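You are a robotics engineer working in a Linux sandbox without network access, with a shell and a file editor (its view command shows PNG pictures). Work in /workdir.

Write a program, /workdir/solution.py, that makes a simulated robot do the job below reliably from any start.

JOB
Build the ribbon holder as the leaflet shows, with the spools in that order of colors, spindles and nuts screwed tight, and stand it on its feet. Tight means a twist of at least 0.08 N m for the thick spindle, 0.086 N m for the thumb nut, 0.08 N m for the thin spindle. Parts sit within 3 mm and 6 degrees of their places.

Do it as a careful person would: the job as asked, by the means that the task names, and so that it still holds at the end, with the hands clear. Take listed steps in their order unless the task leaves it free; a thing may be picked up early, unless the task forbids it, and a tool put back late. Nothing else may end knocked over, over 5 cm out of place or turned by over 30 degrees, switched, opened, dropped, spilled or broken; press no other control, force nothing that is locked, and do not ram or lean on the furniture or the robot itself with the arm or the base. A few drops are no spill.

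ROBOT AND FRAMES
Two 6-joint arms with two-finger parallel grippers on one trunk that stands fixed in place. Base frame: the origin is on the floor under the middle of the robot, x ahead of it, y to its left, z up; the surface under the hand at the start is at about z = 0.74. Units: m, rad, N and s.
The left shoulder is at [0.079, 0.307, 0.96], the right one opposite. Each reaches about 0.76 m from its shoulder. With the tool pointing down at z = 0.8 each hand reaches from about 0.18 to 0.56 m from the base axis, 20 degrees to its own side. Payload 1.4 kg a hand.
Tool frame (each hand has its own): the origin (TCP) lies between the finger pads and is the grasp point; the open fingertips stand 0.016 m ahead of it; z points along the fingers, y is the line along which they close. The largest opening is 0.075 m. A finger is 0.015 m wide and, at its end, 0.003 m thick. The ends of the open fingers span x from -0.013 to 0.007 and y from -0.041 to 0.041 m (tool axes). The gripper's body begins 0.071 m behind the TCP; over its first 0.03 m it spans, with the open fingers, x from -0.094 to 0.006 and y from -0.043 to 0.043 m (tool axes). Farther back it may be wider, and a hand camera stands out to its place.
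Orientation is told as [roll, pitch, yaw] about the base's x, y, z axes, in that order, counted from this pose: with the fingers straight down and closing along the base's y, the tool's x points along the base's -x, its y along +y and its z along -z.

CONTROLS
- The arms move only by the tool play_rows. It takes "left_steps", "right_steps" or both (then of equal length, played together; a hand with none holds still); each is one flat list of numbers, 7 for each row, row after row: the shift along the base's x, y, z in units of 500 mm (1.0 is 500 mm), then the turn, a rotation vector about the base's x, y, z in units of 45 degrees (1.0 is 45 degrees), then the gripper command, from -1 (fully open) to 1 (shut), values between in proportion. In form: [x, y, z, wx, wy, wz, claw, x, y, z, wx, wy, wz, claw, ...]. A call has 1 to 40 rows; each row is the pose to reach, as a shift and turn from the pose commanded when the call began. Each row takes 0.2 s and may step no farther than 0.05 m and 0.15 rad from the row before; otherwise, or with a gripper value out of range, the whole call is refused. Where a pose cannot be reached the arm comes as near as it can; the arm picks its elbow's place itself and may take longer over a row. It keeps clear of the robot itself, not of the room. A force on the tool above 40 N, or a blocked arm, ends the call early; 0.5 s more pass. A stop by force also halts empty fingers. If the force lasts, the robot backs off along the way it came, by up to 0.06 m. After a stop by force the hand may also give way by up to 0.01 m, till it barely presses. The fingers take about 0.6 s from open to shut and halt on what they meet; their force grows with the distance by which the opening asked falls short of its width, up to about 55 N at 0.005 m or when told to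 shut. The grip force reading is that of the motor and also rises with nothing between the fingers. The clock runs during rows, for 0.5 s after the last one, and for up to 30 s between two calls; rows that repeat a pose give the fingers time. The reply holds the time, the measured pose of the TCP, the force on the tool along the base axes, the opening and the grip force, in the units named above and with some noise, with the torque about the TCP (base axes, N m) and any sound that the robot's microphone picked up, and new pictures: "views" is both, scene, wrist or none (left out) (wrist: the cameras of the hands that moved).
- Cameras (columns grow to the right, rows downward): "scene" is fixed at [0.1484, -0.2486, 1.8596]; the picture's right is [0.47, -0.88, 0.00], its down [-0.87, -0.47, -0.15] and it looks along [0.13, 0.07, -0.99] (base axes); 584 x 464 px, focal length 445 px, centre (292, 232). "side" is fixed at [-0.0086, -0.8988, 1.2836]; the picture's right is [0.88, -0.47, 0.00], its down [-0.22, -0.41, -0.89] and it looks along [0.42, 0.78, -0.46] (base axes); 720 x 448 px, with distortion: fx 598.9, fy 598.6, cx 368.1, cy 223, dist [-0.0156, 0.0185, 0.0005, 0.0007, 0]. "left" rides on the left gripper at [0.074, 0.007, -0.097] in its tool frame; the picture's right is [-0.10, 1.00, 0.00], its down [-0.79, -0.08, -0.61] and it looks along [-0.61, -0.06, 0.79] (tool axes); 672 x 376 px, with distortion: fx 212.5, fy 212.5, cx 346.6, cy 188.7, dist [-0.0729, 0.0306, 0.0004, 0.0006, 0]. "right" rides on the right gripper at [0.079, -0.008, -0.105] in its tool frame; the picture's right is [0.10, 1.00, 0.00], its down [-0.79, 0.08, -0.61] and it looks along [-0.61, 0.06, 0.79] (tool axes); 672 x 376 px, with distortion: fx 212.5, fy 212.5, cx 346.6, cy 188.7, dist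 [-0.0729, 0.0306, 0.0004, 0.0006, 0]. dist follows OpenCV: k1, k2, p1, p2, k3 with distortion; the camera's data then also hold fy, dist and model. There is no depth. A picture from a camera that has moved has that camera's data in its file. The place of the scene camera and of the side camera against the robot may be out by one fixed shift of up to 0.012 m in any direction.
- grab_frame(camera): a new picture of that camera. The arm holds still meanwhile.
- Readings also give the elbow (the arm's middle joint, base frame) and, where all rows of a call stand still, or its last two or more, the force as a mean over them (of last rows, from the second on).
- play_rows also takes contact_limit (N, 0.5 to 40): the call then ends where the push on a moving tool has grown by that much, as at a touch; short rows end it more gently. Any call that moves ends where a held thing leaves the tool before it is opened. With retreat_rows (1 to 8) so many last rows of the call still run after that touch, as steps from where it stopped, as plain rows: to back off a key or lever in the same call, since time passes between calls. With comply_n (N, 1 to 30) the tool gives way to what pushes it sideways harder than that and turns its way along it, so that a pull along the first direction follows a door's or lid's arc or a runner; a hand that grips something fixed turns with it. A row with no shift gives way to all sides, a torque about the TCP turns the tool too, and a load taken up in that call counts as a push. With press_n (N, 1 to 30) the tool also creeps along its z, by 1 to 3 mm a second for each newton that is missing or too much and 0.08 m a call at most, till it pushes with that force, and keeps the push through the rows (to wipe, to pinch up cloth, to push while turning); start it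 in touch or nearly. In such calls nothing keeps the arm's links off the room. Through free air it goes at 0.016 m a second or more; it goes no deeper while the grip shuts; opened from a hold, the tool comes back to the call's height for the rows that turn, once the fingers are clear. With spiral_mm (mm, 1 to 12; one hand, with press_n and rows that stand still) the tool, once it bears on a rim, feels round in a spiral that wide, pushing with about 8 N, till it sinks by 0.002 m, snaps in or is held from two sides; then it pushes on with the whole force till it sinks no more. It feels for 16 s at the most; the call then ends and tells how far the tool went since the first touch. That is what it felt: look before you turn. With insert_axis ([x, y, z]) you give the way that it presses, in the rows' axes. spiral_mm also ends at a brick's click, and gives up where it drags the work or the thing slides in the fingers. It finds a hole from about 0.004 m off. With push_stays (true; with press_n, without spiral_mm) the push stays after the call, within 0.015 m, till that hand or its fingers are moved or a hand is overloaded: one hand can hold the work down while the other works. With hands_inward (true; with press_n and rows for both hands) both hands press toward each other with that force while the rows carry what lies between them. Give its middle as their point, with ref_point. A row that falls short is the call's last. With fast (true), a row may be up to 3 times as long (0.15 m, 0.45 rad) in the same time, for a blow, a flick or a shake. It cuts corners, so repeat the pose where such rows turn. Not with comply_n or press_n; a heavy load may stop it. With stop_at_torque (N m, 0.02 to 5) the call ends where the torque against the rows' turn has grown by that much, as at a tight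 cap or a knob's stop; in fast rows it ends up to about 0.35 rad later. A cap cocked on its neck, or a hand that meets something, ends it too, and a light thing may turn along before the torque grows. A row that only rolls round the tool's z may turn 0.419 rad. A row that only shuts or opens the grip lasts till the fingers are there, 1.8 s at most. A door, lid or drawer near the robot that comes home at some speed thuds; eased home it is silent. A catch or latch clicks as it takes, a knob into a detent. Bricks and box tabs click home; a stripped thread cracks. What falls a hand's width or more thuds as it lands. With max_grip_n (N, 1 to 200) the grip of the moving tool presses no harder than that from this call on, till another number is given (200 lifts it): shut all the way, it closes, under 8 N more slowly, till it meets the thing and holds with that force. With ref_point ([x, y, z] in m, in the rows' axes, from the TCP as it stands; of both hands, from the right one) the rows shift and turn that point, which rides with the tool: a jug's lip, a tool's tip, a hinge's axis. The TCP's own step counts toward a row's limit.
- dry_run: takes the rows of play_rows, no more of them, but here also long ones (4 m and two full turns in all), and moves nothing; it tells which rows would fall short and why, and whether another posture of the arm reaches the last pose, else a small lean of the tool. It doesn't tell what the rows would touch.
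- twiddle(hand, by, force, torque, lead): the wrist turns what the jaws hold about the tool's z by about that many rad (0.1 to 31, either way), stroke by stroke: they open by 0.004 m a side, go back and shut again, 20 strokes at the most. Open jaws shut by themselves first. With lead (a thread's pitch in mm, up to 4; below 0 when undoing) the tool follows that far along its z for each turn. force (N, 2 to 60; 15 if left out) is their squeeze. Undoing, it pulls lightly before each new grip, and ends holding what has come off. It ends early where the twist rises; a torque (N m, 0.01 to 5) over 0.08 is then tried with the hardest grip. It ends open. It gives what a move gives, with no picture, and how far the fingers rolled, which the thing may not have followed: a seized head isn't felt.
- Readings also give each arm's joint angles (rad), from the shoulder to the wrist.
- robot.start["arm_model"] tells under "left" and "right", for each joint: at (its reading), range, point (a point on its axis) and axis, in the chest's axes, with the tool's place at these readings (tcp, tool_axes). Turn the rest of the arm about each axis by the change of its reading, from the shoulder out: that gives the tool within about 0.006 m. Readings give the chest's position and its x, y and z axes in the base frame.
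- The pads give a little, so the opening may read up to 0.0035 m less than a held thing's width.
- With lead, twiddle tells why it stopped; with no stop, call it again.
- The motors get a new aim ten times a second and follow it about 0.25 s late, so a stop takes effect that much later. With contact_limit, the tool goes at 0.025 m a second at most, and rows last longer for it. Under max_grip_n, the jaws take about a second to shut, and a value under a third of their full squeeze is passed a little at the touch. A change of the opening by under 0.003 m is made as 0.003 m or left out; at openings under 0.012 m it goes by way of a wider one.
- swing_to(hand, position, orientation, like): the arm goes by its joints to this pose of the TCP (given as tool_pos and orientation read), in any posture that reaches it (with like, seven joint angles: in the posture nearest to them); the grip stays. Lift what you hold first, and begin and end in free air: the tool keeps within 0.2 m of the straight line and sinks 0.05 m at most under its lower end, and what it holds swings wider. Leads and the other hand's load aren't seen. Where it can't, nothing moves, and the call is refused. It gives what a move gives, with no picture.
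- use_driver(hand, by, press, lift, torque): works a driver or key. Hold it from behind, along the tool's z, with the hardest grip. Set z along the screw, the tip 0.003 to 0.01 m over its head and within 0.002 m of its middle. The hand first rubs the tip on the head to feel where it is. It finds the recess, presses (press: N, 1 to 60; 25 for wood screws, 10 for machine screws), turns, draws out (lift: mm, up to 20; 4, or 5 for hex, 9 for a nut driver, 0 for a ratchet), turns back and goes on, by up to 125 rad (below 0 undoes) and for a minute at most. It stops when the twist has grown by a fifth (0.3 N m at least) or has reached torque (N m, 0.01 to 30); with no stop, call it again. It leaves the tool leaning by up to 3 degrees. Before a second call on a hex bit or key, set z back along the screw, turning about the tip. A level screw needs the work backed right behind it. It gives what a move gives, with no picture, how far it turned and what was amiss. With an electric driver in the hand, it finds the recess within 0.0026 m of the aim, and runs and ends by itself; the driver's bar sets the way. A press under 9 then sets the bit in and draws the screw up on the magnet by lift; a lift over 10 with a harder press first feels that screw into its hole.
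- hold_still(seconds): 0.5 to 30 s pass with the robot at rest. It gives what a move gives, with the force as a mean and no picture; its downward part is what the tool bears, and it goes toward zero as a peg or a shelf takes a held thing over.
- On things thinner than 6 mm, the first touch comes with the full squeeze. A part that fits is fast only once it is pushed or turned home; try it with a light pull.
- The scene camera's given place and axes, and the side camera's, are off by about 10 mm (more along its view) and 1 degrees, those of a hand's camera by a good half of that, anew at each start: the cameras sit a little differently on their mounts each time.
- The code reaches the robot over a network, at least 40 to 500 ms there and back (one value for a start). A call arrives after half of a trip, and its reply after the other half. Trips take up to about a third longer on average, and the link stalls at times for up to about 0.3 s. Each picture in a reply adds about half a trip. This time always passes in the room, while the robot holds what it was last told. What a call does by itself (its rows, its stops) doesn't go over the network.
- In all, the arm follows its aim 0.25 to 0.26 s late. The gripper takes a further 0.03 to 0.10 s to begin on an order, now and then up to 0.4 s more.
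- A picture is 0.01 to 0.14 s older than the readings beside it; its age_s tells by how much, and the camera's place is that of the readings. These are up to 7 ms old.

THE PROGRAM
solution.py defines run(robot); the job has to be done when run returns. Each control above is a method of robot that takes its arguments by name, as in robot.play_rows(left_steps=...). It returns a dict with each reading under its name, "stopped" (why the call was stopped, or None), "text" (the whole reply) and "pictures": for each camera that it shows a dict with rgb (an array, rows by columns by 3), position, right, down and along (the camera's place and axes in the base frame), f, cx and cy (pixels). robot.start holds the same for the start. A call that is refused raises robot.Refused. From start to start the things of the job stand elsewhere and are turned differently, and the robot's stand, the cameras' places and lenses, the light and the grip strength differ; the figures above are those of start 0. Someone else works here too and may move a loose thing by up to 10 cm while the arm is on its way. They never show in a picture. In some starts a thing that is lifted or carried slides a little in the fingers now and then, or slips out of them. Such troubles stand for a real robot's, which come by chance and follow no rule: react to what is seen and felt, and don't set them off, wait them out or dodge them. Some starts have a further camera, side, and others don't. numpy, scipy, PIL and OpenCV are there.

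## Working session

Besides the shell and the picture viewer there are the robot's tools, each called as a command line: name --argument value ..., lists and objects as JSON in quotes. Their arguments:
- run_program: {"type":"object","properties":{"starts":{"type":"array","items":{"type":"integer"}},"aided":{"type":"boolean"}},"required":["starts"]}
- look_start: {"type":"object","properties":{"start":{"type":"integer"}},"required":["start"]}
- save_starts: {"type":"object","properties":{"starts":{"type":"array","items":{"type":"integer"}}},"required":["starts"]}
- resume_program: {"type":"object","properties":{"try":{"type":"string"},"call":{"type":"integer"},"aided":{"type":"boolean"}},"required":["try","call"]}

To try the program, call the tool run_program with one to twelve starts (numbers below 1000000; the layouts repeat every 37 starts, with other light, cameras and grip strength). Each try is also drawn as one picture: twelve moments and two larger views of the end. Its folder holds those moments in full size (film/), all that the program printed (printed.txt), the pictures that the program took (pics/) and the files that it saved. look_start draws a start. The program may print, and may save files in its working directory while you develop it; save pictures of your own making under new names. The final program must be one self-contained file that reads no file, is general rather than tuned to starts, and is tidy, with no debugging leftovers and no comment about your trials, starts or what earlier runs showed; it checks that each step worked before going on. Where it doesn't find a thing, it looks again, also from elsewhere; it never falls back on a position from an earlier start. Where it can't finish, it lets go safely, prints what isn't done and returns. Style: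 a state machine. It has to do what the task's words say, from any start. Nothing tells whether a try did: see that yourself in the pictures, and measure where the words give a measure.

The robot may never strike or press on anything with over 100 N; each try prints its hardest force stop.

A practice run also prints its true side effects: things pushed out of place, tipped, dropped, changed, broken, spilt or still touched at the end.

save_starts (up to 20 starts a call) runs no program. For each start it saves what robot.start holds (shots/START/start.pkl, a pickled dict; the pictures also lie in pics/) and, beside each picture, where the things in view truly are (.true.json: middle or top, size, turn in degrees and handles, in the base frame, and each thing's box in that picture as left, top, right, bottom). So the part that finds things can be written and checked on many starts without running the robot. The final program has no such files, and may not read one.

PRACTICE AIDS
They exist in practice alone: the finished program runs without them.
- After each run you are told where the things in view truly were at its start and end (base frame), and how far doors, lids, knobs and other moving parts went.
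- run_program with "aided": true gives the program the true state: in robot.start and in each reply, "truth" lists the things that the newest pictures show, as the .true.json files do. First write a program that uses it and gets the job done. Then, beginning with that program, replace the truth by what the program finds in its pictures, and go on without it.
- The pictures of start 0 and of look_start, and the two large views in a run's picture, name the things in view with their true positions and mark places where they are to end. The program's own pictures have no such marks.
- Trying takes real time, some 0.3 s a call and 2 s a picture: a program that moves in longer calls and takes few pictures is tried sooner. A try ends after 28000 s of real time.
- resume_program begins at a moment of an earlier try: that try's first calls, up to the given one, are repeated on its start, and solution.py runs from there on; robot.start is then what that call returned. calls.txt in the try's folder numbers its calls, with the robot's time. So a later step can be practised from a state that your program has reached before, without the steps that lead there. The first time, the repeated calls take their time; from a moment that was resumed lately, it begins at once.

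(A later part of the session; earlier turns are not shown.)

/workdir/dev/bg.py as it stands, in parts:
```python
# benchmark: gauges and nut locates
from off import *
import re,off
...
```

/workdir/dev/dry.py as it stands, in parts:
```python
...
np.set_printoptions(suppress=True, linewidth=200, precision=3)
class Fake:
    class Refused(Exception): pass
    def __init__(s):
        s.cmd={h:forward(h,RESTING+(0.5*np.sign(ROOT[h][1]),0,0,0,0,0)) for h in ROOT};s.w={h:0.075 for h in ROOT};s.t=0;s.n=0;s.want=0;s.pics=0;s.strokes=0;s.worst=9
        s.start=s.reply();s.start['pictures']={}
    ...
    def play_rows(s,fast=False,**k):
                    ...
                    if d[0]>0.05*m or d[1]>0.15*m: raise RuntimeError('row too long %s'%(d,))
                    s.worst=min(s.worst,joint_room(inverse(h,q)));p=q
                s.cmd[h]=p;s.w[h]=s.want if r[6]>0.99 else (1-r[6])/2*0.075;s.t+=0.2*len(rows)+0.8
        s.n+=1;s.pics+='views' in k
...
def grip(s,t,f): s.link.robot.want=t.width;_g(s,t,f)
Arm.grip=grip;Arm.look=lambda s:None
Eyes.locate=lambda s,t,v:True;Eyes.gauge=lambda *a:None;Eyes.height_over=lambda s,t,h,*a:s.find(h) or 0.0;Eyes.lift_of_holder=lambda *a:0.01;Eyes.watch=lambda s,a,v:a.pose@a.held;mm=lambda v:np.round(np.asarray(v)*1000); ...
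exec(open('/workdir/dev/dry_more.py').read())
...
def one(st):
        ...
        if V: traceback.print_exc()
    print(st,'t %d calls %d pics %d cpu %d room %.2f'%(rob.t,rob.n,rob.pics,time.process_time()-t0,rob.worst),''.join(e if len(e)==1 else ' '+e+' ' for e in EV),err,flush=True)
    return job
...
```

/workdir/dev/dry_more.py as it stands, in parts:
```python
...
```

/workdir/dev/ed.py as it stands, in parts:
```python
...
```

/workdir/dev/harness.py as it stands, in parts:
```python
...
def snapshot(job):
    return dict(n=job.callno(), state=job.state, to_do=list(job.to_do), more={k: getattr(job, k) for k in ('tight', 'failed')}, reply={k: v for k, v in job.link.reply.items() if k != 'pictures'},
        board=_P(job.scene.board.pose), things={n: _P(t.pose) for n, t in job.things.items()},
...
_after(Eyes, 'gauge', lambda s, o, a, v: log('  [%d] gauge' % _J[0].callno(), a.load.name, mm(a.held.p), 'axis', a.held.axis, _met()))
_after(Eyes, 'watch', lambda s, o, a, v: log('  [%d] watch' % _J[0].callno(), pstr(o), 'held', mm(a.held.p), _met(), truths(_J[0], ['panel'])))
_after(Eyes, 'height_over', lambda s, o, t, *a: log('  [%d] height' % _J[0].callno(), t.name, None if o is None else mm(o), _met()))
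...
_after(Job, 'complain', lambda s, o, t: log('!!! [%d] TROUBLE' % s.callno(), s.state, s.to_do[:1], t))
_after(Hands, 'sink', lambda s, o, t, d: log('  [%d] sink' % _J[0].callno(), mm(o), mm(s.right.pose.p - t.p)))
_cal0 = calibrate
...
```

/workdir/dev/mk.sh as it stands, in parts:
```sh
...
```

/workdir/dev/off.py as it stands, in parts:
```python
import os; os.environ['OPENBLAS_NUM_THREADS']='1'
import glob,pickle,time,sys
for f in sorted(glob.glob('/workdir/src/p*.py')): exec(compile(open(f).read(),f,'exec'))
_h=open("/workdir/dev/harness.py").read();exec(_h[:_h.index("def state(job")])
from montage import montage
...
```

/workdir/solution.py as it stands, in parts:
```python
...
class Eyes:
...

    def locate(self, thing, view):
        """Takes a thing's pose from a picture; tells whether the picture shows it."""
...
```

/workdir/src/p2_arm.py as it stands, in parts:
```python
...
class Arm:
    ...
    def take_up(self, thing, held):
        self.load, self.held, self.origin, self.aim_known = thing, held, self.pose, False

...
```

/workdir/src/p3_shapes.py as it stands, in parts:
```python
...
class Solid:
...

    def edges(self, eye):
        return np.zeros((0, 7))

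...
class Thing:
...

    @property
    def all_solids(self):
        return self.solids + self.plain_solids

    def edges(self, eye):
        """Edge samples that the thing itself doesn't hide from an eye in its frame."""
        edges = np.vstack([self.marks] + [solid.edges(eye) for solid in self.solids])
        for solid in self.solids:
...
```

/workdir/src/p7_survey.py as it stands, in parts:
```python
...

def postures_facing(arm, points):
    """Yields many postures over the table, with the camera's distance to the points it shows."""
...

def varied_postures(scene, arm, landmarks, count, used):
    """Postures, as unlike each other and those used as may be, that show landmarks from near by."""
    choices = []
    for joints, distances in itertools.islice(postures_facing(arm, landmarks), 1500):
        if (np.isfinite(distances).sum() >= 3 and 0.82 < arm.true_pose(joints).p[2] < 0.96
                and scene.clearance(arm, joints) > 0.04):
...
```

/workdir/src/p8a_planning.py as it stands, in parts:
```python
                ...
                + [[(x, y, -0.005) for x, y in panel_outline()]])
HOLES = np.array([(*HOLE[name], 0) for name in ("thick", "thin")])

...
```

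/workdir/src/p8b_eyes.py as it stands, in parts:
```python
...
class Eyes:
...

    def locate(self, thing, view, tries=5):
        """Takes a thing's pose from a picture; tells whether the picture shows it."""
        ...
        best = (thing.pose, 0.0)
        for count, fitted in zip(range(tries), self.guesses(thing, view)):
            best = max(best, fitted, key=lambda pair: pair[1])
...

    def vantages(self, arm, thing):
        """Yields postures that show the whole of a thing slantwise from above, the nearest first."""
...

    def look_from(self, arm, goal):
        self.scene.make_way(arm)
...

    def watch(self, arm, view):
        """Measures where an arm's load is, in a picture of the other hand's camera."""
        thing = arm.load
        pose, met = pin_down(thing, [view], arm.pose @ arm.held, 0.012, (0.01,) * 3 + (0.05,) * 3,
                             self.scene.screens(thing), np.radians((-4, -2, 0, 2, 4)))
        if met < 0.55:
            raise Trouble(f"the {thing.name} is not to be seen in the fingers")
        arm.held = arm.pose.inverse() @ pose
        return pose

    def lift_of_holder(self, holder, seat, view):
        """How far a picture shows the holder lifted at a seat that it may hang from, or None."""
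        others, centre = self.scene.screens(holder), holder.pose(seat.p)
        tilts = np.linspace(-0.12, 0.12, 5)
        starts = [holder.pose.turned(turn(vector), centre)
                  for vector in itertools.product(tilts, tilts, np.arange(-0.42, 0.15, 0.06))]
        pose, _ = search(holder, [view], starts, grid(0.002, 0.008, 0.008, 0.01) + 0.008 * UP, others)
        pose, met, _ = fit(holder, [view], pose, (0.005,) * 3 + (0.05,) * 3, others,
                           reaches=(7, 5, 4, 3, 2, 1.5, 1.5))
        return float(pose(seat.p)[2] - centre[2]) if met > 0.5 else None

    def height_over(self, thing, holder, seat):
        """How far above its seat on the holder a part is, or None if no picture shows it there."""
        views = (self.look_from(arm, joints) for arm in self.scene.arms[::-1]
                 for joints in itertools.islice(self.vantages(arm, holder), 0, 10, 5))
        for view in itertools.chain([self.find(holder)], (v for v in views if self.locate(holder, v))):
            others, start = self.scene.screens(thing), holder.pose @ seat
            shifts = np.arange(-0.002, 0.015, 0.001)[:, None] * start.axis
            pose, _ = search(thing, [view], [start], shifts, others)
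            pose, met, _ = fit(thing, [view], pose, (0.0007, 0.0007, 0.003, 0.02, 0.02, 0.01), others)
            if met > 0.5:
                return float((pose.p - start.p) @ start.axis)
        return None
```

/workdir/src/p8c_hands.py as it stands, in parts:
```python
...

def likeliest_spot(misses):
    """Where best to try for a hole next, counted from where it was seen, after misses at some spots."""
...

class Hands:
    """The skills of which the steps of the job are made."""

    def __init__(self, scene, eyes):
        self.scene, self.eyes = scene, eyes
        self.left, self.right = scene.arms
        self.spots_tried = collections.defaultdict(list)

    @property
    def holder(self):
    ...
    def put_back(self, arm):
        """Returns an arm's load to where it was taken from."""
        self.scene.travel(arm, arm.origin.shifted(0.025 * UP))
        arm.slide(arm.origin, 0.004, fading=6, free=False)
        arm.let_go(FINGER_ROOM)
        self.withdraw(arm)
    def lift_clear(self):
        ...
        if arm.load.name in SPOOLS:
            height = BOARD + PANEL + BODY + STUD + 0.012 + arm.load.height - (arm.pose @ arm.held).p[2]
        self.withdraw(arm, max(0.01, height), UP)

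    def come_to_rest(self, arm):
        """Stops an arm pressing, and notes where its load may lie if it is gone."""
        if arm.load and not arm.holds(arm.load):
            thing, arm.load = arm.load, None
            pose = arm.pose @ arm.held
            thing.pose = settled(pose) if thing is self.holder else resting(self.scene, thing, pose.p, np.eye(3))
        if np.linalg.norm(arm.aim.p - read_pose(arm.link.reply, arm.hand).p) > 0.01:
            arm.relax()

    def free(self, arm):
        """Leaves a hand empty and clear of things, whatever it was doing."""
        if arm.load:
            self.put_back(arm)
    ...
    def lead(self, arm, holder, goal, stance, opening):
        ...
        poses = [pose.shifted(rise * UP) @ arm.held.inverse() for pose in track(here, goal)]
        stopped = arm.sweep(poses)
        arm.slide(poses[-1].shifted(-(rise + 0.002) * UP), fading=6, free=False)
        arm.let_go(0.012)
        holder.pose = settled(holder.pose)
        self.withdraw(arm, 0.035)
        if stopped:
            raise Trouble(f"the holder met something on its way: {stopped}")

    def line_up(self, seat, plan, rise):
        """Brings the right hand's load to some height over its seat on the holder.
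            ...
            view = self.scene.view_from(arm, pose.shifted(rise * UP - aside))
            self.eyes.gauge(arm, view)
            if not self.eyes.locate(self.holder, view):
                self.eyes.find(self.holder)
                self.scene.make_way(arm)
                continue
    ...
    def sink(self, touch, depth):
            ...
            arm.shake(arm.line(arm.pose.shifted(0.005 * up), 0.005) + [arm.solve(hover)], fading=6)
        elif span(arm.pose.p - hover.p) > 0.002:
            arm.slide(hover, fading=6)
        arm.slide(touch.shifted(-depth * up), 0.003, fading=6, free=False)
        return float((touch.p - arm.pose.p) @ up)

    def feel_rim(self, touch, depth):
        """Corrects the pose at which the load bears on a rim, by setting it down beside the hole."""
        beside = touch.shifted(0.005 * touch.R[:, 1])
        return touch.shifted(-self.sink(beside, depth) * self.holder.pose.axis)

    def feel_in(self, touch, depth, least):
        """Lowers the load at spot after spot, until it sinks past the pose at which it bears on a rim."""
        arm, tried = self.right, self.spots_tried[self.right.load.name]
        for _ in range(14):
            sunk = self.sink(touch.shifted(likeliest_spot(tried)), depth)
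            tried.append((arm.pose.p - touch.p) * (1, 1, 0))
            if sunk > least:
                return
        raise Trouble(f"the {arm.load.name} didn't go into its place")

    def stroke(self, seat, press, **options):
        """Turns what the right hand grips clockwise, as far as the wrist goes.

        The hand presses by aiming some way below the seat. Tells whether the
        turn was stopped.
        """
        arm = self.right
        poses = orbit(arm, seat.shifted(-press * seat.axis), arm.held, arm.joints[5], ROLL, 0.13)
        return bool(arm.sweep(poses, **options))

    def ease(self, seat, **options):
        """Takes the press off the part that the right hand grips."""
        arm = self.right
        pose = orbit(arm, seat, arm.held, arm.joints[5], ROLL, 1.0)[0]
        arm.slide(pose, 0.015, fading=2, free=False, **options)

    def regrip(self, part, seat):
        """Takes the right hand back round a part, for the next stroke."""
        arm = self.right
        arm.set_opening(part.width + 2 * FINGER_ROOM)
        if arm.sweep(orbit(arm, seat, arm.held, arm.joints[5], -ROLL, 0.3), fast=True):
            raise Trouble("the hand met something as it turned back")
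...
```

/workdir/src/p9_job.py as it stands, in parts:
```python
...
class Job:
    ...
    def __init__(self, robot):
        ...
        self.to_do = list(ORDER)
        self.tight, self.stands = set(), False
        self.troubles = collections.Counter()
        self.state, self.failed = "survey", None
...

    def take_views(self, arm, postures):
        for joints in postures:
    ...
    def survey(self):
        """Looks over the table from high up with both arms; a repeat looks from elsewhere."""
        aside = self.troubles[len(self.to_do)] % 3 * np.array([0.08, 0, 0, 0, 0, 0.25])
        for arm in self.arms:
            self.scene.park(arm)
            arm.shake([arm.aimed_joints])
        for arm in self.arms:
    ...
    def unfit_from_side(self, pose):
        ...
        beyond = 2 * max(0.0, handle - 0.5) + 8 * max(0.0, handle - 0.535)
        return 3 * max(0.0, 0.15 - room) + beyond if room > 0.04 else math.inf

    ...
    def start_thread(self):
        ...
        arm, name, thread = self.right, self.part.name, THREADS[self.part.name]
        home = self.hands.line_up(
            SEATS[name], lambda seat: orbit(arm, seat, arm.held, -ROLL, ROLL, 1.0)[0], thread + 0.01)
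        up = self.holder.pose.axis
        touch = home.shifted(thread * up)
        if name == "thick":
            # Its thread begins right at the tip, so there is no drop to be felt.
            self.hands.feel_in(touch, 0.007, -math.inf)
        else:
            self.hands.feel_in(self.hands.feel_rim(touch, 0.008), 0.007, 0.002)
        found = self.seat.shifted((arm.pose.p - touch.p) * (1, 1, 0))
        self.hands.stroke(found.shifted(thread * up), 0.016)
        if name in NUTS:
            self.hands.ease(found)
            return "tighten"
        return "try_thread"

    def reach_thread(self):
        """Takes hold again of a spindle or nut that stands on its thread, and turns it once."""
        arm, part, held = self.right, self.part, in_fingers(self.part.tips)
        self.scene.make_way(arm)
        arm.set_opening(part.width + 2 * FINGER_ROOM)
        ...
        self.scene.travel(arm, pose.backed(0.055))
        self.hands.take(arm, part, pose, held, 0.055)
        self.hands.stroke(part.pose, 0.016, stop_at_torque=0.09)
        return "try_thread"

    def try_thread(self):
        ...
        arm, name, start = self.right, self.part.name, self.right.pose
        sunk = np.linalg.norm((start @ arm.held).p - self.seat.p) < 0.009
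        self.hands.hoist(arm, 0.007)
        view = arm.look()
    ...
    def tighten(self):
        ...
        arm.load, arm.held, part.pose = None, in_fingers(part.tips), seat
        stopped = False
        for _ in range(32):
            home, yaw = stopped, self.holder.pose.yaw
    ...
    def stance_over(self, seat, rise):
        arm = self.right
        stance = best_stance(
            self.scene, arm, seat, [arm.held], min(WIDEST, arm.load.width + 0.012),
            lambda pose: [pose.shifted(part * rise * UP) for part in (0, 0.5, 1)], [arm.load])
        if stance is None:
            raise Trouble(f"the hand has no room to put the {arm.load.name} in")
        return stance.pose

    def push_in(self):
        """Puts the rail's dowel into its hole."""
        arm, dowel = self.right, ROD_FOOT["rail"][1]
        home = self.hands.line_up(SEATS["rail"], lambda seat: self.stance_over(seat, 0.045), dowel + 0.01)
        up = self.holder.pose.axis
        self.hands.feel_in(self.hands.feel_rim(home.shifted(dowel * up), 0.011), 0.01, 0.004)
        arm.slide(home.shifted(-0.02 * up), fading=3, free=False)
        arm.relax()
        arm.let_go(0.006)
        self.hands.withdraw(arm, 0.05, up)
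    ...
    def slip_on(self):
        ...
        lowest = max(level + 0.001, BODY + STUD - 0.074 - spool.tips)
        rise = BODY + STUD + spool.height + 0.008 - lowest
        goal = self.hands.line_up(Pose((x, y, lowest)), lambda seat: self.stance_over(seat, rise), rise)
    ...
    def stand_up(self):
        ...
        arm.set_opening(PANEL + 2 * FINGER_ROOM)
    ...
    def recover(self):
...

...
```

```bash
cd /workdir/dev; cat > e1.py <<'E'
from ed import *
sub('p3_shapes.py','''    def edges(self, eye):
        """Edge samples that the thing itself''','''    @property
    def bottom(self):
        """The lowest point of the thing's axis, in its own frame."""
        return UP * min(solid.corners[:, 2].min() for solid in self.all_solids)

    def edges(self, eye):
        """Edge samples that the thing itself''')
# --- eyes
between('p8b_eyes.py','''    def watch(''','''    def lift_of_holder(''','''    def watch(self, arm, view):
        """Where an arm's load is, in a picture of the other hand's camera."""
        thing, start = arm.load, arm.pose @ arm.held
        others = self.scene.screens(thing)
        starts = [start.turned(about(2, yaw)) for yaw in np.radians((-4, -2, 0, 2, 4))]
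        pose, _ = search(thing, [view], starts, grid(0.002, 0.014, 0.014, 0.008), others)
        pose, met, _ = fit(thing, [view], pose, (0.01,) * 3 + (0.05,) * 3, others, reaches=(5, 3, 2, 1.5, 1.5))
        if met < 0.45:
            raise Trouble(f"the {thing.name} is not to be seen in the fingers")
        return pose

    def sight_studs(self, arm, holder):
        """Takes an arm to where it sees the holder from above; returns the view and the studs' frame."""
        for _ in range(3):
            stance = self.viewpoint(arm, holder, 0.075)
            goal = stance.pose if stance else next(self.vantages(arm, holder), LOOKOUTS[-1] * MIRROR[arm.hand])
            arm.set_opening(WIDEST)
            view, before = self.scene.view_from(arm, goal), holder.pose
            if self.locate(holder, view) and span(holder.pose.p - before.p) < 0.03:
                studs = Thing("studs", [rod_solids(name, HOLE[name])[1] for name in ("thick", "thin")])
                top = holder.pose @ Pose((0, 0, BODY + STUD))
                pose, _, _ = fit(studs, [view], holder.pose, (0.001, 0.001, 0.0003, 0, 0, 0.015),
                                 reaches=(2, 1.5, 1.5))
                return view, pose @ holder.pose.inverse() @ top
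        raise Trouble(f"the {arm.hand} hand's camera doesn't see the studs")

    def refine(self, thing, view):
        """Corrects a thing's pose a little in every way; tells whether the picture bears it out."""
        others = self.scene.screens(thing)
        starts = [thing.pose.turned(about(2, yaw)) for yaw in (-0.04, 0, 0.04)]
        pose, _ = search(thing, [view], starts, grid(0.002, 0.012, 0.012, 0.012), others)
        pose, met, _ = fit(thing, [view], pose, (0.005,) * 3 + (0.03,) * 3, others, reaches=(6, 4, 3, 2, 1.5, 1.5))
        if met > 0.45:
            thing.pose = pose
        return met > 0.45

''')
sub('p8b_eyes.py','''                top = holder.pose @ Pose((0, 0, BODY + STUD))
''','')
sub('p8b_eyes.py','''return view, pose @ holder.pose.inverse() @ top''','''return view, pose @ Pose((0, 0, BODY + STUD))''')
sub('p8b_eyes.py','''def locate(self, thing, view, tries=5):''','''def locate(self, thing, view):''')
sub('p8b_eyes.py','''        for count, fitted in zip(range(tries), self.guesses(thing, view)):''','''        for count, fitted in enumerate(self.guesses(thing, view)):''')
# --- hands
between('p8c_hands.py','def likeliest_spot','class Hands','''def likeliest_spot(misses, capture=0.001):
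    """Where best to try for a hole next, counted from where it was seen, after misses at some spots."""
    spots = grid(0.0005, 0.005, 0.005)
    near = np.exp(-0.5 * (cdist(spots, np.reshape(misses, (-1, 3))) / capture) ** 2)
    chances = np.exp(-0.5 * (spots ** 2).sum(1) / 0.0016 ** 2) * (1 - 0.8 * near).prod(1)
    return spots[chances.argmax()]


''')
sub('p8c_hands.py','''        self.spots_tried = collections.defaultdict(list)
''','''        self.spots_tried = collections.defaultdict(list)
        self.drift = np.zeros(3)
''')
sub('p8c_hands.py','''    """The skills of which the steps of the job are made."""
''','''    """The skills of which the steps of the job are made.

    `drift` is how far beside its aim the right hand's load has lately come down.
    """
''')
between('p8c_hands.py','''    def come_to_rest(''','''        if np.linalg.norm(arm.aim.p''','''    def come_to_rest(self, arm):
        """Stops an arm pressing, and notes where its load may lie if it is gone."""
        if arm.load and not arm.holds(arm.load):
            thing, arm.load = arm.load, None
            pose = arm.pose @ arm.held
            if thing is self.holder:
                thing.pose = settled(pose)
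            elif thing.name in LOOSE:
                thing.pose = resting(self.scene, thing, pose.p, np.eye(3))
            else:
                thing.pose = arm.origin
''')
sub('p8c_hands.py','''        self.scene.travel(arm, arm.origin.shifted(0.025 * UP))
        arm.slide(arm.origin, 0.004, fading=6, free=False)
''','''        pose = arm.origin @ arm.held.inverse()
        self.scene.travel(arm, pose.shifted(0.025 * UP))
        arm.slide(pose, 0.004, fading=6, free=False)
''')
sub('p2_arm.py','''thing, held, self.pose, False''','''thing, held, self.pose @ held, False''')
sub('p8c_hands.py','''        stopped = arm.sweep(poses)
        arm.slide(poses[-1].shifted(-(rise + 0.002) * UP), fading=6, free=False)
''','''        stopped = arm.sweep(poses)
        if stopped:
            raise Trouble(f"the holder didn't come along: {stopped}")
        arm.slide(poses[-1].shifted(-(rise + 0.002) * UP), fading=6, free=False)
''')
sub('p8c_hands.py','''        self.withdraw(arm, 0.035)
        if stopped:
            raise Trouble(f"the holder met something on its way: {stopped}")
''','''        self.withdraw(arm, 0.035)
''')
sub('p8c_hands.py','''            self.eyes.gauge(arm, view)
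''','''            self.eyes.gauge(arm, view)
            if self.holds_askew():
                raise Trouble(f"the {name} sits askew in the fingers")
''')
sub('p8c_hands.py','''    def line_up(''','''    def holds_askew(self):
        """Whether the right hand has a nut too far off its own axis to turn it."""
        return self.right.load.name in NUTS and angle_between(self.right.held.axis, -UP) > 0.15

    def line_up(''')
between('p8c_hands.py','''        elif span(arm.pose.p - hover.p) > 0.002:''','''    def stroke(''','''        else:
            arm.slide(hover, fading=6)
        if (arm.pose.p - hover.p) @ up > 0.007:
            raise Trouble(f"the {arm.load.name} met something above its place")
        arm.slide(touch.shifted(-depth * up), 0.003, fading=6, free=False)
        return float((touch.p - arm.pose.p) @ up)

    def peck(self, touch, spot, depth, least=math.inf):
        """Sets the load down at a spot, counted from a pose; returns how far it sank and where.

        Only what sinks less than `least` has come down unguided, and shows the drift.
        """
        arm = self.right
        sunk, tip = self.sink(touch.shifted(spot - self.drift), depth), arm.held(arm.load.bottom)
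        landed = (arm.pose(tip) - touch(tip)) * (1, 1, 0)
        if sunk < least:
            self.drift = (self.drift + 0.5 * (landed - spot)).clip(-0.004, 0.004)
        return sunk, landed

    def feel_rim(self, touch, depth):
        """Corrects the pose at which the load bears on a rim, by setting it down beside the hole."""
        sunk, _ = self.peck(touch, 0.005 * touch.R[:, 1] * (1, 1, 0), depth)
        return touch.shifted(-sunk * self.holder.pose.axis)

    def feel_in(self, touch, depth, least):
        """Lowers the load at spot after spot, until it sinks past a rim; returns that spot."""
        tried = self.spots_tried[self.right.load.name]
        for _ in range(10):
            sunk, landed = self.peck(touch, likeliest_spot(tried), depth, least)
            if sunk > least:
                return landed
            tried.append(landed)
        del tried[:-3]
        raise Trouble(f"the {self.right.load.name} didn't go into its place")

    def set_on(self, touch, depth):
        """Sets the load down on a hole that can't be felt, where it is likeliest; returns that spot."""
        tried = self.spots_tried[self.right.load.name]
        spot = likeliest_spot(tried, 0.0018)
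        for _ in range(5):
            if span(self.peck(touch, spot, depth)[1] - spot) < 0.0012:
                break
        tried.append(spot)
        return spot

    def find_studs(self, studs, eye):
        """Sets the plain panel on the studs' tips again and again, until they go into its holes.

        `studs` is the frame of the tips as seen from `eye`, where the left
        hand's camera stays. Returns the pose to which the panel was last sent.
        """
        arm, tried = self.right, self.spots_tried["plain panel"]
        goal, spot = studs @ Pose((0, 0, PANEL)), np.zeros(3)
        for attempt in range(8):
            self.sink(goal @ arm.held.inverse(), 0.011)
            holes = self.eyes.watch(arm, self.left.look())(HOLES - PANEL * UP)
            sights = studs(HOLES) - eye
            if (holes - studs(HOLES))[:, 2].max() < -0.005:
                return goal
            tips = eye + sights * ((holes - eye)[:, 2] / sights[:, 2])[:, None]
            landed = (holes - tips).mean(0)
            twist = wrap(bearing(holes[1] - holes[0]) - bearing(tips[1] - tips[0]))
            if abs(twist) < 0.015:
                tried.append(landed)
            gain, last, spot = 0.6 if attempt else 0.9, spot, likeliest_spot(tried)
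            goal = goal.turned(about(2, -gain * twist)).shifted(spot - last + gain * (last - landed))
        del tried[:-3]
        raise Trouble("the plain panel didn't go over the studs")

''')
# --- job
between('p9_job.py','''        home = self.hands.line_up(
            SEATS[name], lambda''','''    def reach_thread(''','''        home = self.hands.line_up(
            SEATS[name], lambda seat: orbit(arm, seat, arm.held, -ROLL, ROLL, 1.0)[0], thread + 0.014)
        up = self.holder.pose.axis
        touch = home.shifted(thread * up)
        if name == "thick":
            # Its thread begins right at the tip, so there is no drop to be felt.
            spot = self.hands.set_on(touch, 0.007)
        else:
            spot = self.hands.feel_in(self.hands.feel_rim(touch, 0.008), 0.007, 0.002)
        found, self.threading = self.seat.shifted(spot), True
        self.hands.stroke(found.shifted(thread * up), 0.016)
        if name not in NUTS:
            return "try_thread"
        self.hands.ease(found, views="wrist")
        if self.eyes.locate(self.holder, arm.look()) and span((arm.pose @ arm.held).p - self.seat.p) > 0.007:
            self.threading = False
            raise Trouble(f"the {name} is beside its stud")
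        return "tighten"

''')
sub('p9_job.py','''        self.hands.take(arm, part, pose, held, 0.055)
''','''        self.hands.take(arm, part, pose, held, 0.055)
        self.threading = True
''')
sub('p9_job.py','''        sunk = np.linalg.norm((start @ arm.held).p - self.seat.p) < 0.009
''','''        sunk, self.threading = np.linalg.norm((start @ arm.held).p - self.seat.p) < 0.009, False
''')
sub('p9_job.py','''        stopped = False
        for _ in range(32):''','''        stopped = self.threading = False
        for _ in range(32):''')
sub('p9_job.py','''        self.tight, self.stands = set(), False
''','''        self.tight, self.threading, self.stands = set(), False, False
''')
sub('p9_job.py','dowel + 0.01)','dowel + 0.014)')
sub('p9_job.py','self.stance_over(seat, 0.045)','self.stance_over(seat, 0.05)')
sub('p9_job.py','rise = BODY + STUD + spool.height + 0.008 - lowest','rise = BODY + STUD + spool.height + 0.016 - lowest')
sub('p8c_hands.py','BODY + STUD + 0.012 + arm.load.height','BODY + STUD + 0.016 + arm.load.height')
between('p9_job.py','''        arm = self.right
        self.scene.travel(arm, self.seat.shifted((STUD + 0.05)''','''        arm.relax()
        arm.let_go(0.005)''','''        arm = self.right
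        over = arm.solve(self.seat.shifted((STUD + 0.025) * UP) @ arm.held.inverse())
        self.scene.travel(arm, max((over + (swing, 0, 0, 0, 0, 0) for swing in (-0.38, 0.38)),
                                   key=lambda joints: min(0.03, self.scene.clearance(arm, joints))))
        view, studs = self.eyes.sight_studs(self.left, self.holder)
        up = studs.axis
        self.scene.travel(arm, studs.shifted((PANEL + 0.025) * up) @ arm.held.inverse())
        for height in (0.018, 0.009):
            arm.slide(studs.shifted((PANEL + height) * up) @ arm.held.inverse(), 0.01)
            arm.held = arm.pose.inverse() @ self.eyes.watch(arm, self.left.look())
        goal = self.hands.find_studs(studs, view.camera.p)
        arm.slide(goal.shifted(-(STUD + 0.015) * up) @ arm.held.inverse(), 0.004, fading=5, free=False)
        if (self.eyes.watch(arm, self.left.look()).p - self.seat.p) @ up > 0.006:
            raise Trouble("the plain panel doesn't go down")
''')
sub('p9_job.py','''        if not self.eyes.locate(holder, self.scene.view_from(arm, (holder.pose @ grip).backed(0.04))):
            raise Trouble("the holder is not to be seen from the side")
''','''        view = self.scene.view_from(arm, (holder.pose @ grip).backed(0.04))
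        if not self.eyes.refine(holder, view) and self.failed != "stand_up":
            raise Trouble("the holder is not to be seen from the side")
''')
between('p9_job.py','''        if mounting and self.right.load:''','''        for arm in self.arms:
            self.hands.free(arm)
        if self.failed in ("survey"''','''        if mounting and self.right.load:
            if self.threading:
                return "try_thread"
            self.scene.park(self.left)
            self.hands.lift_clear()
            afresh = self.hands.holds_askew() or self.troubles[len(self.to_do)] % 3 == 0
            if not (afresh and self.part.name in LOOSE):
                return MOUNTING[self.part.name]
            self.hands.put_aside(self.right)
            return "place_holder"
        self.threading = False
''')
E
python3 e1.py; grep -h "led to" ../runs/03[34]*/notes.txt | cut -c1-80 | head -40; python3 - <<'E'
import re
s=open('/workdir/dev/harness.py').read()
s=s.replace("""_after(Hands, 'sink', lambda s, o, t, d: log('  [%d] sink' % _J[0].callno(), mm(o), mm(s.right.pose.p - t.p)))""",
"""_after(Hands, 'sink', lambda s, o, t, d: s.right.load.name == 'plain panel' and log('  [%d] sink' % _J[0].callno(), mm(o), mm(s.right.pose.p - t.p)))
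_after(Hands, 'peck', lambda s, o, t, spot, *a: log('  [%d] peck' % _J[0].callno(), mm(spot)[:2], 'sunk', mm(o[0]), 'landed', mm(o[1])[:2], 'drift', mm(s.drift)[:2]))
_after(Eyes, 'sight_studs', lambda s, o, a, h: log('  [%d] studs' % _J[0].callno(), pstr(o[1]), 'vs', mm(o[1].p - h.pose((0, 0, BODY + STUD))), 'eye', mm(o[0].camera.p - o[1].p), _met()))
_after(Eyes, 'refine', lambda s, o, t, v: log('  [%d] refine' % _J[0].callno(), o, pstr(t.pose), _met()))""")
s=s.replace("pstr(o), 'held', mm(a.held.p), _met(), truths(_J[0], ['panel'])","pstr(o), 'off', mm(o.p - (a.pose @ a.held).p), _met(), truths(_J[0], ['panel'])")
s=s.replace("for k in ('tight', 'failed')}","for k in ('tight', 'failed', 'threading')}")
open('/workdir/dev/harness.py','w').write(s)
E
```

```text
  [165] led to [ 382.9 -182.1  761. ] yaw -11.0 tilt [0. 0.] guess [ 378.3 -182.
  [505] led to [506.3 -19.5 761. ] yaw -97.6 tilt [0. 0.] guess [500.7 -25.8 761
  [550] led to [ 350.7 -101.1  761. ] yaw -95.6 tilt [-0. -0.] guess [ 340.6 -10
  [731] led to [505.  -17.1 761. ] yaw -97.9 tilt [0. 0.] guess [494.8 -24.2 761
  [519] led to [501.4   3.6 761. ] yaw -97.6 tilt [-0. -0.] guess [495.2   1.5 7
  [550] led to [505.3  -3.2 761. ] yaw -98.0 tilt [ 0. -0.] guess [497.6  -4.4 7
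  [593] led to [365.3 -93.3 761. ] yaw -132.0 tilt [0. 0.] guess [354.3 -98.  76
  [772] led to [505.5  -4.3 761. ] yaw -98.0 tilt [-0.  0.] guess [494.1 -11.1 7
  [201] led to [328.4 -53.6 761. ] yaw -0.6 tilt [0. 0.] guess [326.6 -56.3 761.
  [184] led to [340.5 -76.5 761. ] yaw 23.2 tilt [ 0. -0.] guess [338.6 -75.2 76
  [664] led to [459.7  57.5 761. ] yaw -90.0 tilt [0. 0.] guess [455.4  54.6 761
  [803] led to [305.6 -15.8 761. ] yaw -121.0 tilt [ 0. -0.] guess [293.9 -23.  
  [1000] led to [453.5  55.5 761. ] yaw -90.0 tilt [ 0. -0.] guess [444.   49.7 
  [1015] led to [458.4  52.2 761. ] yaw -91.1 tilt [ 0. -0.] guess [446.8  45.4 
  [208] led to [377.2 -57.8 761. ] yaw 14.9 tilt [-0. -0.] guess [376.  -60.1 76
  [634] led to [446.4  43.7 761. ] yaw -90.3 tilt [-0.  0.] guess [441.8  38.  7
  [676] led to [413.  -53.6 761. ] yaw -123.7 tilt [-0.  0.] guess [404.3 -52.6 
  [211] led to [ 379.2 -166.7  761. ] yaw -17.6 tilt [ 0. -0.] guess [ 376.2 -16
  [300] led to [298.4 -51.7 761. ] yaw -7.5 tilt [-0. -0.] guess [296.2 -53.7 76
  [769] led to [452.5  49.4 761. ] yaw -90.4 tilt [-0. -0.] guess [446.9  41.9 7
  [178] led to [358.5 -96.8 761. ] yaw 31.1 tilt [-0.  0.] guess [354.9 -97.3 76
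  [560] led to [487.9   7.6 761. ] yaw -98.1 tilt [-0. -0.] guess [479.2   6.  7
  [922] led to [340.6 -83.6 761. ] yaw -97.5 tilt [ 0. -0.] guess [333.5 -87.5 7
  [1128] led to [498.    8.6 761. ] yaw -98.2 tilt [-0.  0.] guess [484.9   2.7 
  [554] led to [ 546.5 -129.5  761. ] yaw -113.9 tilt [-0. -0.] guess [ 539.4 -1
  [692] led to [ 405.6 -152.3  761. ] yaw -148.2 tilt [-0.  0.] guess [ 399.9 -1
  [891] led to [528.9 -52.  761. ] yaw -105.9 tilt [0. 0.] guess [516.5 -61.1 76
  [483] led to [504.7 -16.8 761. ] yaw -98.1 tilt [0. 0.] guess [499.4 -22.  761
  [719] led to [ 364.  -101.9  761. ] yaw -115.8 tilt [-0.  0.] guess [ 354.4 -1
  [904] led to [506.3 -15.1 761. ] yaw -97.9 tilt [-0.  0.] guess [495.9 -21.  7
  [520] led to [537.9 -55.3 761. ] yaw -105.7 tilt [-0.  0.] guess [529.9 -60.1 
  [914] led to [ 405.4 -154.8  761. ] yaw -142.4 tilt [-0. -0.] guess [ 399.4 -1
  [1030] led to [ 400.9 -168.7  761. ] yaw -143.0 tilt [-0. -0.] guess [ 396.9 -
  [1164] led to [ 567.4 -128.1  761. ] yaw -114.0 tilt [0. 0.] guess [ 551.4 -13
  [192] led to [ 359.  -102.9  761. ] yaw 17.1 tilt [-0. -0.] guess [ 355.2 -105
  [575] led to [501.3  -3.1 761. ] yaw -98.3 tilt [ 0. -0.] guess [495.8  -3.4 7
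  [695] led to [374.5 -94.  761. ] yaw -133.7 tilt [-0. -0.] guess [362.2 -99.3 
  [880] led to [501.   -2.6 761. ] yaw -97.9 tilt [-0.  0.] guess [490.7  -9.1 7
  [202] led to [378.4 -80.6 761. ] yaw -102.7 tilt [0. 0.] guess [374.1 -83.7 76
  [560] led to [491.3   9.6 761. ] yaw -97.9 tilt [-0.  0.] guess [484.8   6.9 7
```

```bash
cd /workdir/dev; cat > e1.py <<'E'
from ed import *
between('p7_survey.py','def postures_facing','def varied_postures','''def postures_facing(arm, points, count=12000):
    """Many postures over the table that show some of the points.

    Returns them, the camera's places, and its distances to the points it shows.
    """
    low, high = (-1.0, 0.0, 0.7, -0.7, -0.5, -1.9), (1.2, 1.2, 1.9, 0.25, 0.5, 1.9)
    postures = np.random.default_rng(0).uniform(low, high, (count, 6)) * MIRROR[arm.hand]
    postures[:, 3] += math.pi - postures[:, 1] - postures[:, 2]
    (*_, tcps), axes = chain(arm.hand, postures + joint_errors(arm.errors, postures))
    local = arm.mount.inverse()(np.einsum("nji,nmj->nmi", axes, points - tcps[:, None]))
    x, y, z = np.moveaxis(local, -1, 0)
    shown = (np.abs(x) < 1.2 * z) & (-0.7 * z < y) & (y < 0.4 * np.abs(x) - 0.2 * z)
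    kept = shown.any(1) & (np.abs(postures[:, 3]) < HIGHEST_JOINTS[3] - 0.02)
    distances = np.where(shown, np.linalg.norm(local, axis=2), np.inf)
    return postures[kept], (tcps + axes @ arm.mount.p)[kept], distances[kept]


''')
sub('p7_survey.py','''    for joints, distances in itertools.islice(postures_facing(arm, landmarks), 1500):
''','''    for joints, _, distances in itertools.islice(zip(*postures_facing(arm, landmarks)), 1500):
''')
between('p8b_eyes.py','''    def vantages(''','''    def look_from(''','''    def vantages(self, arm, points, slant, lowest=0.0):
        """Yields postures that show some points at about a slant from above, the nearest first.

        The fingertips stay above the height `lowest`.
        """
        postures, eyes, distances = postures_facing(arm, points, 80000)
        sights = eyes - (*points.mean(0)[:2], points[:, 2].max())
        costs = np.linalg.norm(sights, axis=1) + 0.25 * np.abs(np.arccos(unit(sights)[:, 2]) - slant)
        costs[np.isinf(distances).any(1)] = np.inf
        for joints in postures[np.argsort(costs)[:np.isfinite(costs).sum()]]:
            if (arm.true_pose(joints)(FINGERTIPS)[:, 2].min() > lowest
                    and self.scene.clearance(arm, joints, WIDEST) > 0.035 and self.scene.allows(arm, joints)):
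                yield joints

''')
between('p8b_eyes.py','''    def sight_studs(''','''                studs = Thing(''','''    def sight_studs(self, arm, holder, skipped):
        """Takes an arm to where it sees the holder from above; returns the view and the studs' frame.

        So many of the best postures are `skipped`.
        """
        arm.set_opening(WIDEST)
        for attempt in range(3):
            before, corners = holder.pose, holder.pose(CORNERS + (BODY + STUD + PANEL) * UP)
            vantages = self.vantages(arm, corners, 0.2, corners[0, 2] + 0.06)
            joints = next(itertools.islice(vantages, skipped + attempt, None), LOOKOUTS[-1] * MIRROR[arm.hand])
            view = self.scene.view_from(arm, joints)
            if self.locate(holder, view) and span(holder.pose.p - before.p) < 0.03:
''')
between('p8b_eyes.py','''        views = (self.look_from(arm, joints)''','''        for view in itertools.chain(''','''        corners = holder.pose(np.vstack([CORNERS - PANEL * UP, HOLES + (BODY + STUD) * UP]))
        views = (self.look_from(arm, joints) for arm in self.scene.arms[::-1]
                 for joints in itertools.islice(self.vantages(arm, corners, 0.8), 0, 20, 10))
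''')
sub('p8a_planning.py','''HOLES = np.array(''','''CORNERS = np.array([(x, y * side, 0) for x, y in ((-0.045, 0.088), (0.04, 0.07)) for side in (-1, 1)])
HOLES = np.array(''')
sub('p9_job.py','self.eyes.sight_studs(self.left, self.holder)','self.eyes.sight_studs(self.left, self.holder, 2 * self.setbacks)')
sub('p9_job.py','''    def take_views(''','''    @property
    def setbacks(self):
        """How many troubles there have been at the present step of the leaflet."""
        return self.troubles[len(self.to_do)]

    def take_views(''')
sub('p9_job.py','aside = self.troubles[len(self.to_do)] % 3','aside = self.setbacks % 3')
sub('p9_job.py','or self.troubles[len(self.to_do)] % 3 == 0','or self.setbacks % 3 == 0')
sub('p9_job.py','if self.troubles[len(self.to_do)] > PATIENCE','if self.setbacks > PATIENCE')
sub('p9_job.py','''        return 3 * max(0.0, 0.15 - room) + beyond if room''','''        if self.to_do:
            beyond += 1.5 * max(0.0, span(pose.p - ROOT["left"]) - 0.52)
        return 3 * max(0.0, 0.15 - room) + beyond if room''')
sub('/workdir/dev/harness.py',"lambda s, o, a, h: log('  [%d] studs'","lambda s, o, a, h, *k: log('  [%d] studs'")
E
python3 e1.py; cat > t2.py <<'E'
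from off import *
job,v=at('034_start0',498);H=job.holder;a=job.left;job.right.load=None
for p,yaw in (((0.5,-0.01),-98),((0.455,0.055),-90),((0.538,-0.055),-106),((0.567,-0.128),-114)):
    H.pose=Pose((*p,0.761),about(2,np.radians(yaw)));C=H.pose(CORNERS+(BODY+STUD+PANEL)*UP);t0=time.time();out=[]
    for j in itertools.islice(job.eyes.vantages(a,C,0.2,C[0,2]+0.06),0,12,4):
        s=(a.true_pose(j)@a.mount).p-C.mean(0);out.append('%.0fmm %.0fdeg roll %.1f'%(np.linalg.norm(s)*1e3,np.degrees(angle_between(s,UP)),j[5]))
    print(p,out,'%.1fs'%(time.time()-t0))
ims=[]
for run,c in (('034_start3',828),('034_start3',836),('034_start3',844),('034_start3',853),('034_start3',862),('033_start44',1021),('033_start44',1030),('033_start44',1047),('033_start39',778),('033_start37',738)):
    job,v=at(run,c);H=job.holder;p0=H.pose;f0=fit
    import off
    M=[]
    def f1(*x,**k): o=f0(*x,**k);M.append(o[1]);return o
    off.fit=f1;ok=job.eyes.refine(H,v);off.fit=f0;print(run,c,ok,np.round(M,2),mm(H.pose.p-p0.p),deg(turn_vector(H.pose.R@p0.R.T)))
E
sed -i 's/^from off import \*$/from off import *\nScene.allows=lambda *a:True/' t2.py; python3 t2.py
```

```text
(0.5, -0.01) ['238mm 15deg roll -1.7', '254mm 26deg roll -1.4', '333mm 15deg roll -1.9'] 0.5s
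(0.455, 0.055) ['244mm 12deg roll -1.8', '275mm 6deg roll -1.7', '296mm 17deg roll 1.3'] 0.4s
(0.538, -0.055) ['258mm 20deg roll -1.8', '243mm 37deg roll -1.7', '275mm 36deg roll -1.8'] 0.4s
(0.567, -0.128) ['320mm 33deg roll -1.8', '314mm 41deg roll -1.5', '324mm 41deg roll -1.5'] 0.4s
034_start3 828 True [0.57] [ 5.5 -1.5 -0.8] [ 0.5 -1.1 -0.5]
034_start3 836 True [0.81] [ 0.7 -1.7 -4.7] [-0.1 -0.1 -0.3]
034_start3 844 True [0.69] [ 0.8 -1.3 -4.3] [ 0.6  0.8 -0.8]
034_start3 853 True [0.79] [ 2.5 -1.5 -1.9] [-0.1 -0.5 -0.9]
034_start3 862 True [0.76] [ 2.2 -1.1 -1.3] [-0.1 -0.6 -0.7]
033_start44 1021 True [0.82] [ 1.6 -1.2 -3.4] [-0.1  0.3  0. ]
033_start44 1030 True [0.74] [ 0.7 -2.2 -3.4] [-0.3  0.6  0.1]
033_start44 1047 True [0.77] [ 0.9 -1.5 -2.7] [-0.5  0.6 -0.2]
033_start39 778 True [0.71] [ 2.2  0.3 -0.1] [0.2 0.7 0.8]
033_start37 738 True [0.81] [ 3.5  0.9 -0.7] [ 0.4  0.4 -0.7]
```

```bash
cd /workdir/dev; cat > e1.py <<'E'
from ed import *
sub('p8b_eyes.py','holder.pose(CORNERS + (BODY + STUD + PANEL) * UP)','holder.pose(0.6 * CORNERS + (BODY + STUD + PANEL) * UP)')
sub('p8b_eyes.py','self.vantages(arm, corners, 0.2, corners[0, 2] + 0.06)','self.vantages(arm, corners, 0.3, corners[0, 2] + 0.05)')
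E
python3 e1.py; cat > t2.py <<'E'
from off import *
Scene.allows=lambda *a:True
job,v=at('034_start0',498);H=job.holder;a=job.left;job.right.load=None;ims=[]
for p,yaw in (((0.5,-0.01),-98),((0.455,0.055),-90),((0.538,-0.055),-106),((0.567,-0.128),-114)):
    H.pose=Pose((*p,0.761),about(2,np.radians(yaw)));C=H.pose(0.6*CORNERS+(BODY+STUD+PANEL)*UP);t0=time.time();out=[]
    for j in itertools.islice(job.eyes.vantages(a,C,0.3,C[0,2]+0.05),0,12,4):
        s=(a.true_pose(j)@a.mount).p-C.mean(0);out.append('%.0fmm %.0fdeg roll %.1f'%(np.linalg.norm(s)*1e3,np.degrees(angle_between(s,UP)),j[5]))
    print(p,out,'%.1fs'%(time.time()-t0))
E
python3 t2.py; python3 - <<'E'
s=open('/workdir/dev/dry.py').read()
s=s.replace("Eyes.watch=lambda s,a,v:a.pose@a.held;","Eyes.watch=lambda s,a,v:a.pose@a.held;Eyes.refine=lambda *a:True;fit=lambda t,v,p,*a,**k:(p,1,50);")
s=s.replace("Arm.look=lambda s:None","Arm.look=lambda s:types.SimpleNamespace(camera=s.pose@s.mount)").replace("import glob,","import types,glob,")
s=s.replace("""s.worst=min(s.worst,joint_room(inverse(h,q)));p=q""","""s.worst=min(s.worst,joint_room(inverse(h,q)));p=q
                    if q.p[0]<0.3: s.body=min(s.body,TRUNK.distance(q(HAND)).min())""")
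s=s.replace("s.worst=9","s.worst=9;s.body=9").replace("class Fake:","HAND=np.vstack([PALM.corners,FINGER+(0,0.03,0),FINGER*(1,-1,1)-(0,0.03,0)])\nclass Fake:")
s=s.replace("room %.2f'%(","room %.2f body %.3f'%(").replace(",rob.worst),",",rob.worst,rob.body),")
open('/workdir/dev/dry.py','w').write(s)
E
(python3 dry.py 32 > /tmp/o1.txt 2>&1 &); python3 dry.py 7; sleep 8; cat /tmp/o1.txt
```

```text
(0.5, -0.01) ['207mm 10deg roll -1.7', '219mm 26deg roll -1.8', '236mm 8deg roll -1.9'] 0.5s
(0.455, 0.055) ['225mm 18deg roll -1.5', '236mm 17deg roll 1.6', '222mm 21deg roll -1.7'] 0.3s
(0.538, -0.055) ['250mm 21deg roll -1.9', '258mm 22deg roll -1.8', '259mm 27deg roll -1.7'] 0.4s
(0.567, -0.128) ['294mm 29deg roll -1.8', '335mm 33deg roll 1.6', '300mm 42deg roll 1.8'] 0.5s
7 t 130 calls 59 pics 10 cpu 4 room 0.07 body 0.059  drag-thr(0.35,-0.09)  FAIL check_part ['thick'] TypeError("'>' not supported between instances of 'types.SimpleNamespace' and 'float'")
Traceback (most recent call last):
  File "/workdir/dev/dry.py", line 70, in one
    job.state=getattr(job,job.state)()
              ~~~~~~~~~~~~~~~~~~~~~~^^
  File "/workdir/src/p9_job.py", line 329, in check_part
    if gap > 0.007 or part.name in THREADS.keys() - self.tight:
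       ^^^^^^^^^^^
TypeError: '>' not supported between instances of 'types.SimpleNamespace' and 'float'
32 t 103 calls 49 pics 8 cpu 1 room 0.07 body 0.053  FAIL check_part ['thick'] TypeError("'>' not supported between instances of 'types.SimpleNamespace' and 'float'")Traceback (most recent call last):
  File "/workdir/dev/dry.py", line 70, in one
    job.state=getattr(job,job.state)()
              ~~~~~~~~~~~~~~~~~~~~~~^^
  File "/workdir/src/p9_job.py", line 329, in check_part
    if gap > 0.007 or part.name in THREADS.keys() - self.tight:
       ^^^^^^^^^^^
TypeError: '>' not supported between instances of 'types.SimpleNamespace' and 'float'
```

```bash
cd /workdir/dev; sed -i 's/lambda s,t,h,\*a:s.find(h) or 0.0/lambda s,t,h,*a:s.find(h) and 0.0/' dry.py; (python3 dry.py 32 > /tmp/o1.txt 2>&1 &); python3 dry.py 7; sleep 8; cat /tmp/o1.txt; ls ../runs/034_start0/ck | grep -E "lay_on|take_panel" | head -3; ls ../runs/033_start37/ck | grep -E "lay_on|take_panel" | head -3; cat > y2.py <<'E'
def experiment(robot):
    job = restore(robot)
    drive(job, lambda job: 'plain panel' not in job.to_do or job.setbacks > 2)
E
./mk.sh y2.py
```

```text
7 t 330 calls 152 pics 25 cpu 13 room 0.07 body 0.024  drag-thr(0.35,-0.09)  FAIL take_part ['orange'] Trouble('neither hand can get at the orange')
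Traceback (most recent call last):
  File "/workdir/dev/dry.py", line 70, in one
    job.state=getattr(job,job.state)()
              ~~~~~~~~~~~~~~~~~~~~~~^^
  File "/workdir/src/p9_job.py", line 148, in take_part
    self.hands.fetch(self.part, SMALL_LEAN if name in SPOOLS else (0.0,))
    ~~~~~~~~~~~~~~~~^^^^^^^^^^^^^^^^^^^^^^^^^^^^^^^^^^^^^^^^^^^^^^^^^^^^^
  File "/workdir/src/p8c_hands.py", line 172, in fetch
    self.relocate(thing)
    ~~~~~~~~~~~~~^^^^^^^
  File "/workdir/src/p8c_hands.py", line 143, in relocate
    self.rake(thing)
    ~~~~~~~~~^^^^^^^
  File "/workdir/src/p8c_hands.py", line 166, in rake
    raise Trouble(f"neither hand can get at the {thing.name}")
Trouble: neither hand can get at the teal
32 t 347 calls 149 pics 26 cpu 15 room 0.07 body 0.022  FAIL take_part ['teal'] Trouble('neither hand can get at the teal')
0486_take_panel_01365.2_0.508_0.442.pkl
0494_lay_on_01388.8_0.432_0.442.pkl
0541_lay_on_01524.6_0.491_0.439.pkl
0508_take_panel_01360.3_0.509_0.442.pkl
0515_lay_on_01379.7_0.429_0.442.pkl
builtTraceback (most recent call last):
  File "/workdir/dev/dry.py", line 70, in one
    job.state=getattr(job,job.state)()
              ~~~~~~~~~~~~~~~~~~~~~~^^
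  File "/workdir/src/p9_job.py", line 148, in take_part
    self.hands.fetch(self.part, SMALL_LEAN if name in SPOOLS else (0.0,))
    ~~~~~~~~~~~~~~~~^^^^^^^^^^^^^^^^^^^^^^^^^^^^^^^^^^^^^^^^^^^^^^^^^^^^^
  File "/workdir/src/p8c_hands.py", line 172, in fetch
    self.relocate(thing)
    ~~~~~~~~~~~~~^^^^^^^
  File "/workdir/src/p8c_hands.py", line 143, in relocate
    self.rake(thing)
    ~~~~~~~~~^^^^^^^
  File "/workdir/src/p8c_hands.py", line 166, in rake
    raise Trouble(f"neither hand can get at the {thing.name}")
Trouble: neither hand can get at the orange
```

```bash
cd /workdir/dev; cat > nb.py <<'E'
import os,sys;sys.argv=['x','0','1'];os.environ['STOP']='place_holder'
__name__='x';exec(open('dry.py').read())
import io,contextlib
for st in lay.STARTS:
    with contextlib.redirect_stdout(io.StringIO()): job=one(st)
    for a in job.arms: a.errors*=0
    for t in job.scene.standing():
        if t.name in LOOSE and t.pose.p[0]<0.255:
            out=[]
            for a in job.arms:
                for berth in (0.024,0.014,0.008):
                    a.berth=berth;g=grasp_for(job.scene,a,t,ANY_LEAN)
                    if g: out.append('%s b%d lean %.2f roll %.1f'%(a.hand[0],berth*1000,angle_between(g.pose.axis,-UP),a.solve(g.pose)[5]));break
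            print(st,t.name,mm(t.pose.p),'tilt %.0f'%np.degrees(angle_between(t.pose.axis,UP)),out or 'NONE',flush=True)
E
nohup python3 nb.py > /tmp/nb.txt 2>&1 &
```

```text
(no output)
```

resume_program --try "034_start0" --call 494 --aided true

```text
start 0: the program ran to its end; ended at 1450 s after 23 calls; force stops 0; side effects: none; picture: runs/036_start0/film.png
truly, at the start (base frame, m): threaded end panel middle [0.416, -0.16, 0.755], turned -91.0 degrees; broad ribbon spool middle [0.468, -0.015, 0.765], turned -87.0 degrees; broad ribbon spool middle [0.299, -0.114, 0.765], turned -2.0 degrees; broad ribbon spool middle [0.43, 0.249, 0.765], turned 138.0 degrees; narrow ribbon spool middle [0.546, -0.08, 0.759], turned 7.0 degrees; narrow ribbon spool middle [0.244, 0.266, 0.758], turned 164.0 degrees; narrow ribbon spool middle [0.492, 0.067, 0.759], turned 159.0 degrees; narrow ribbon spool middle [0.556, 0.148, 0.759], turned 87.0 degrees; narrow ribbon spool middle [0.404, 0.118, 0.759], turned -105.0 degrees; cross rail middle [0.3, -0.518, 0.815], turned -91.0 degrees; plain end panel middle [0.431, -0.46, 0.794], turned -91.0 degrees; thick spindle middle [0.302, -0.418, 0.822], turned -91.0 degrees; thumb nut middle [0.548, -0.222, 0.757], turned 29.0 degrees; thin spindle middle [0.301, -0.468, 0.822], turned -91.0 degrees; thumb nut middle [0.495, -0.415, 0.757], turned 100.0 degrees; ribbon holder project board middle [0.431, -0.16, 0.752], turned -91.0 degrees
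truly, at the end (base frame, m): threaded end panel middle [0.508, -0.024, 0.755], turned 171.0 degrees; broad ribbon spool middle [0.467, -0.026, 0.777], turned 40.0 degrees; broad ribbon spool middle [0.468, -0.025, 0.81], turned -175.0 degrees; broad ribbon spool middle [0.468, -0.026, 0.843], turned -149.0 degrees; narrow ribbon spool middle [0.545, -0.038, 0.771], turned -95.0 degrees; narrow ribbon spool middle [0.547, -0.039, 0.791], turned -69.0 degrees; narrow ribbon spool middle [0.546, -0.038, 0.811], turned -62.0 degrees; narrow ribbon spool middle [0.546, -0.038, 0.831], turned -26.0 degrees; narrow ribbon spool middle [0.546, -0.038, 0.851], turned 141.0 degrees; cross rail middle [0.513, 0.006, 0.813], turned -114.0 degrees; plain end panel middle [0.509, -0.025, 0.871], turned -9.0 degrees; thick spindle middle [0.468, -0.026, 0.82], turned -47.0 degrees; thumb nut middle [0.548, -0.222, 0.757], turned 29.0 degrees; thin spindle middle [0.547, -0.038, 0.82], turned -109.0 degrees; thumb nut middle [0.495, -0.415, 0.757], turned 100.0 degrees; ribbon holder project board middle [0.431, -0.16, 0.752], turned -91.0 degrees
```

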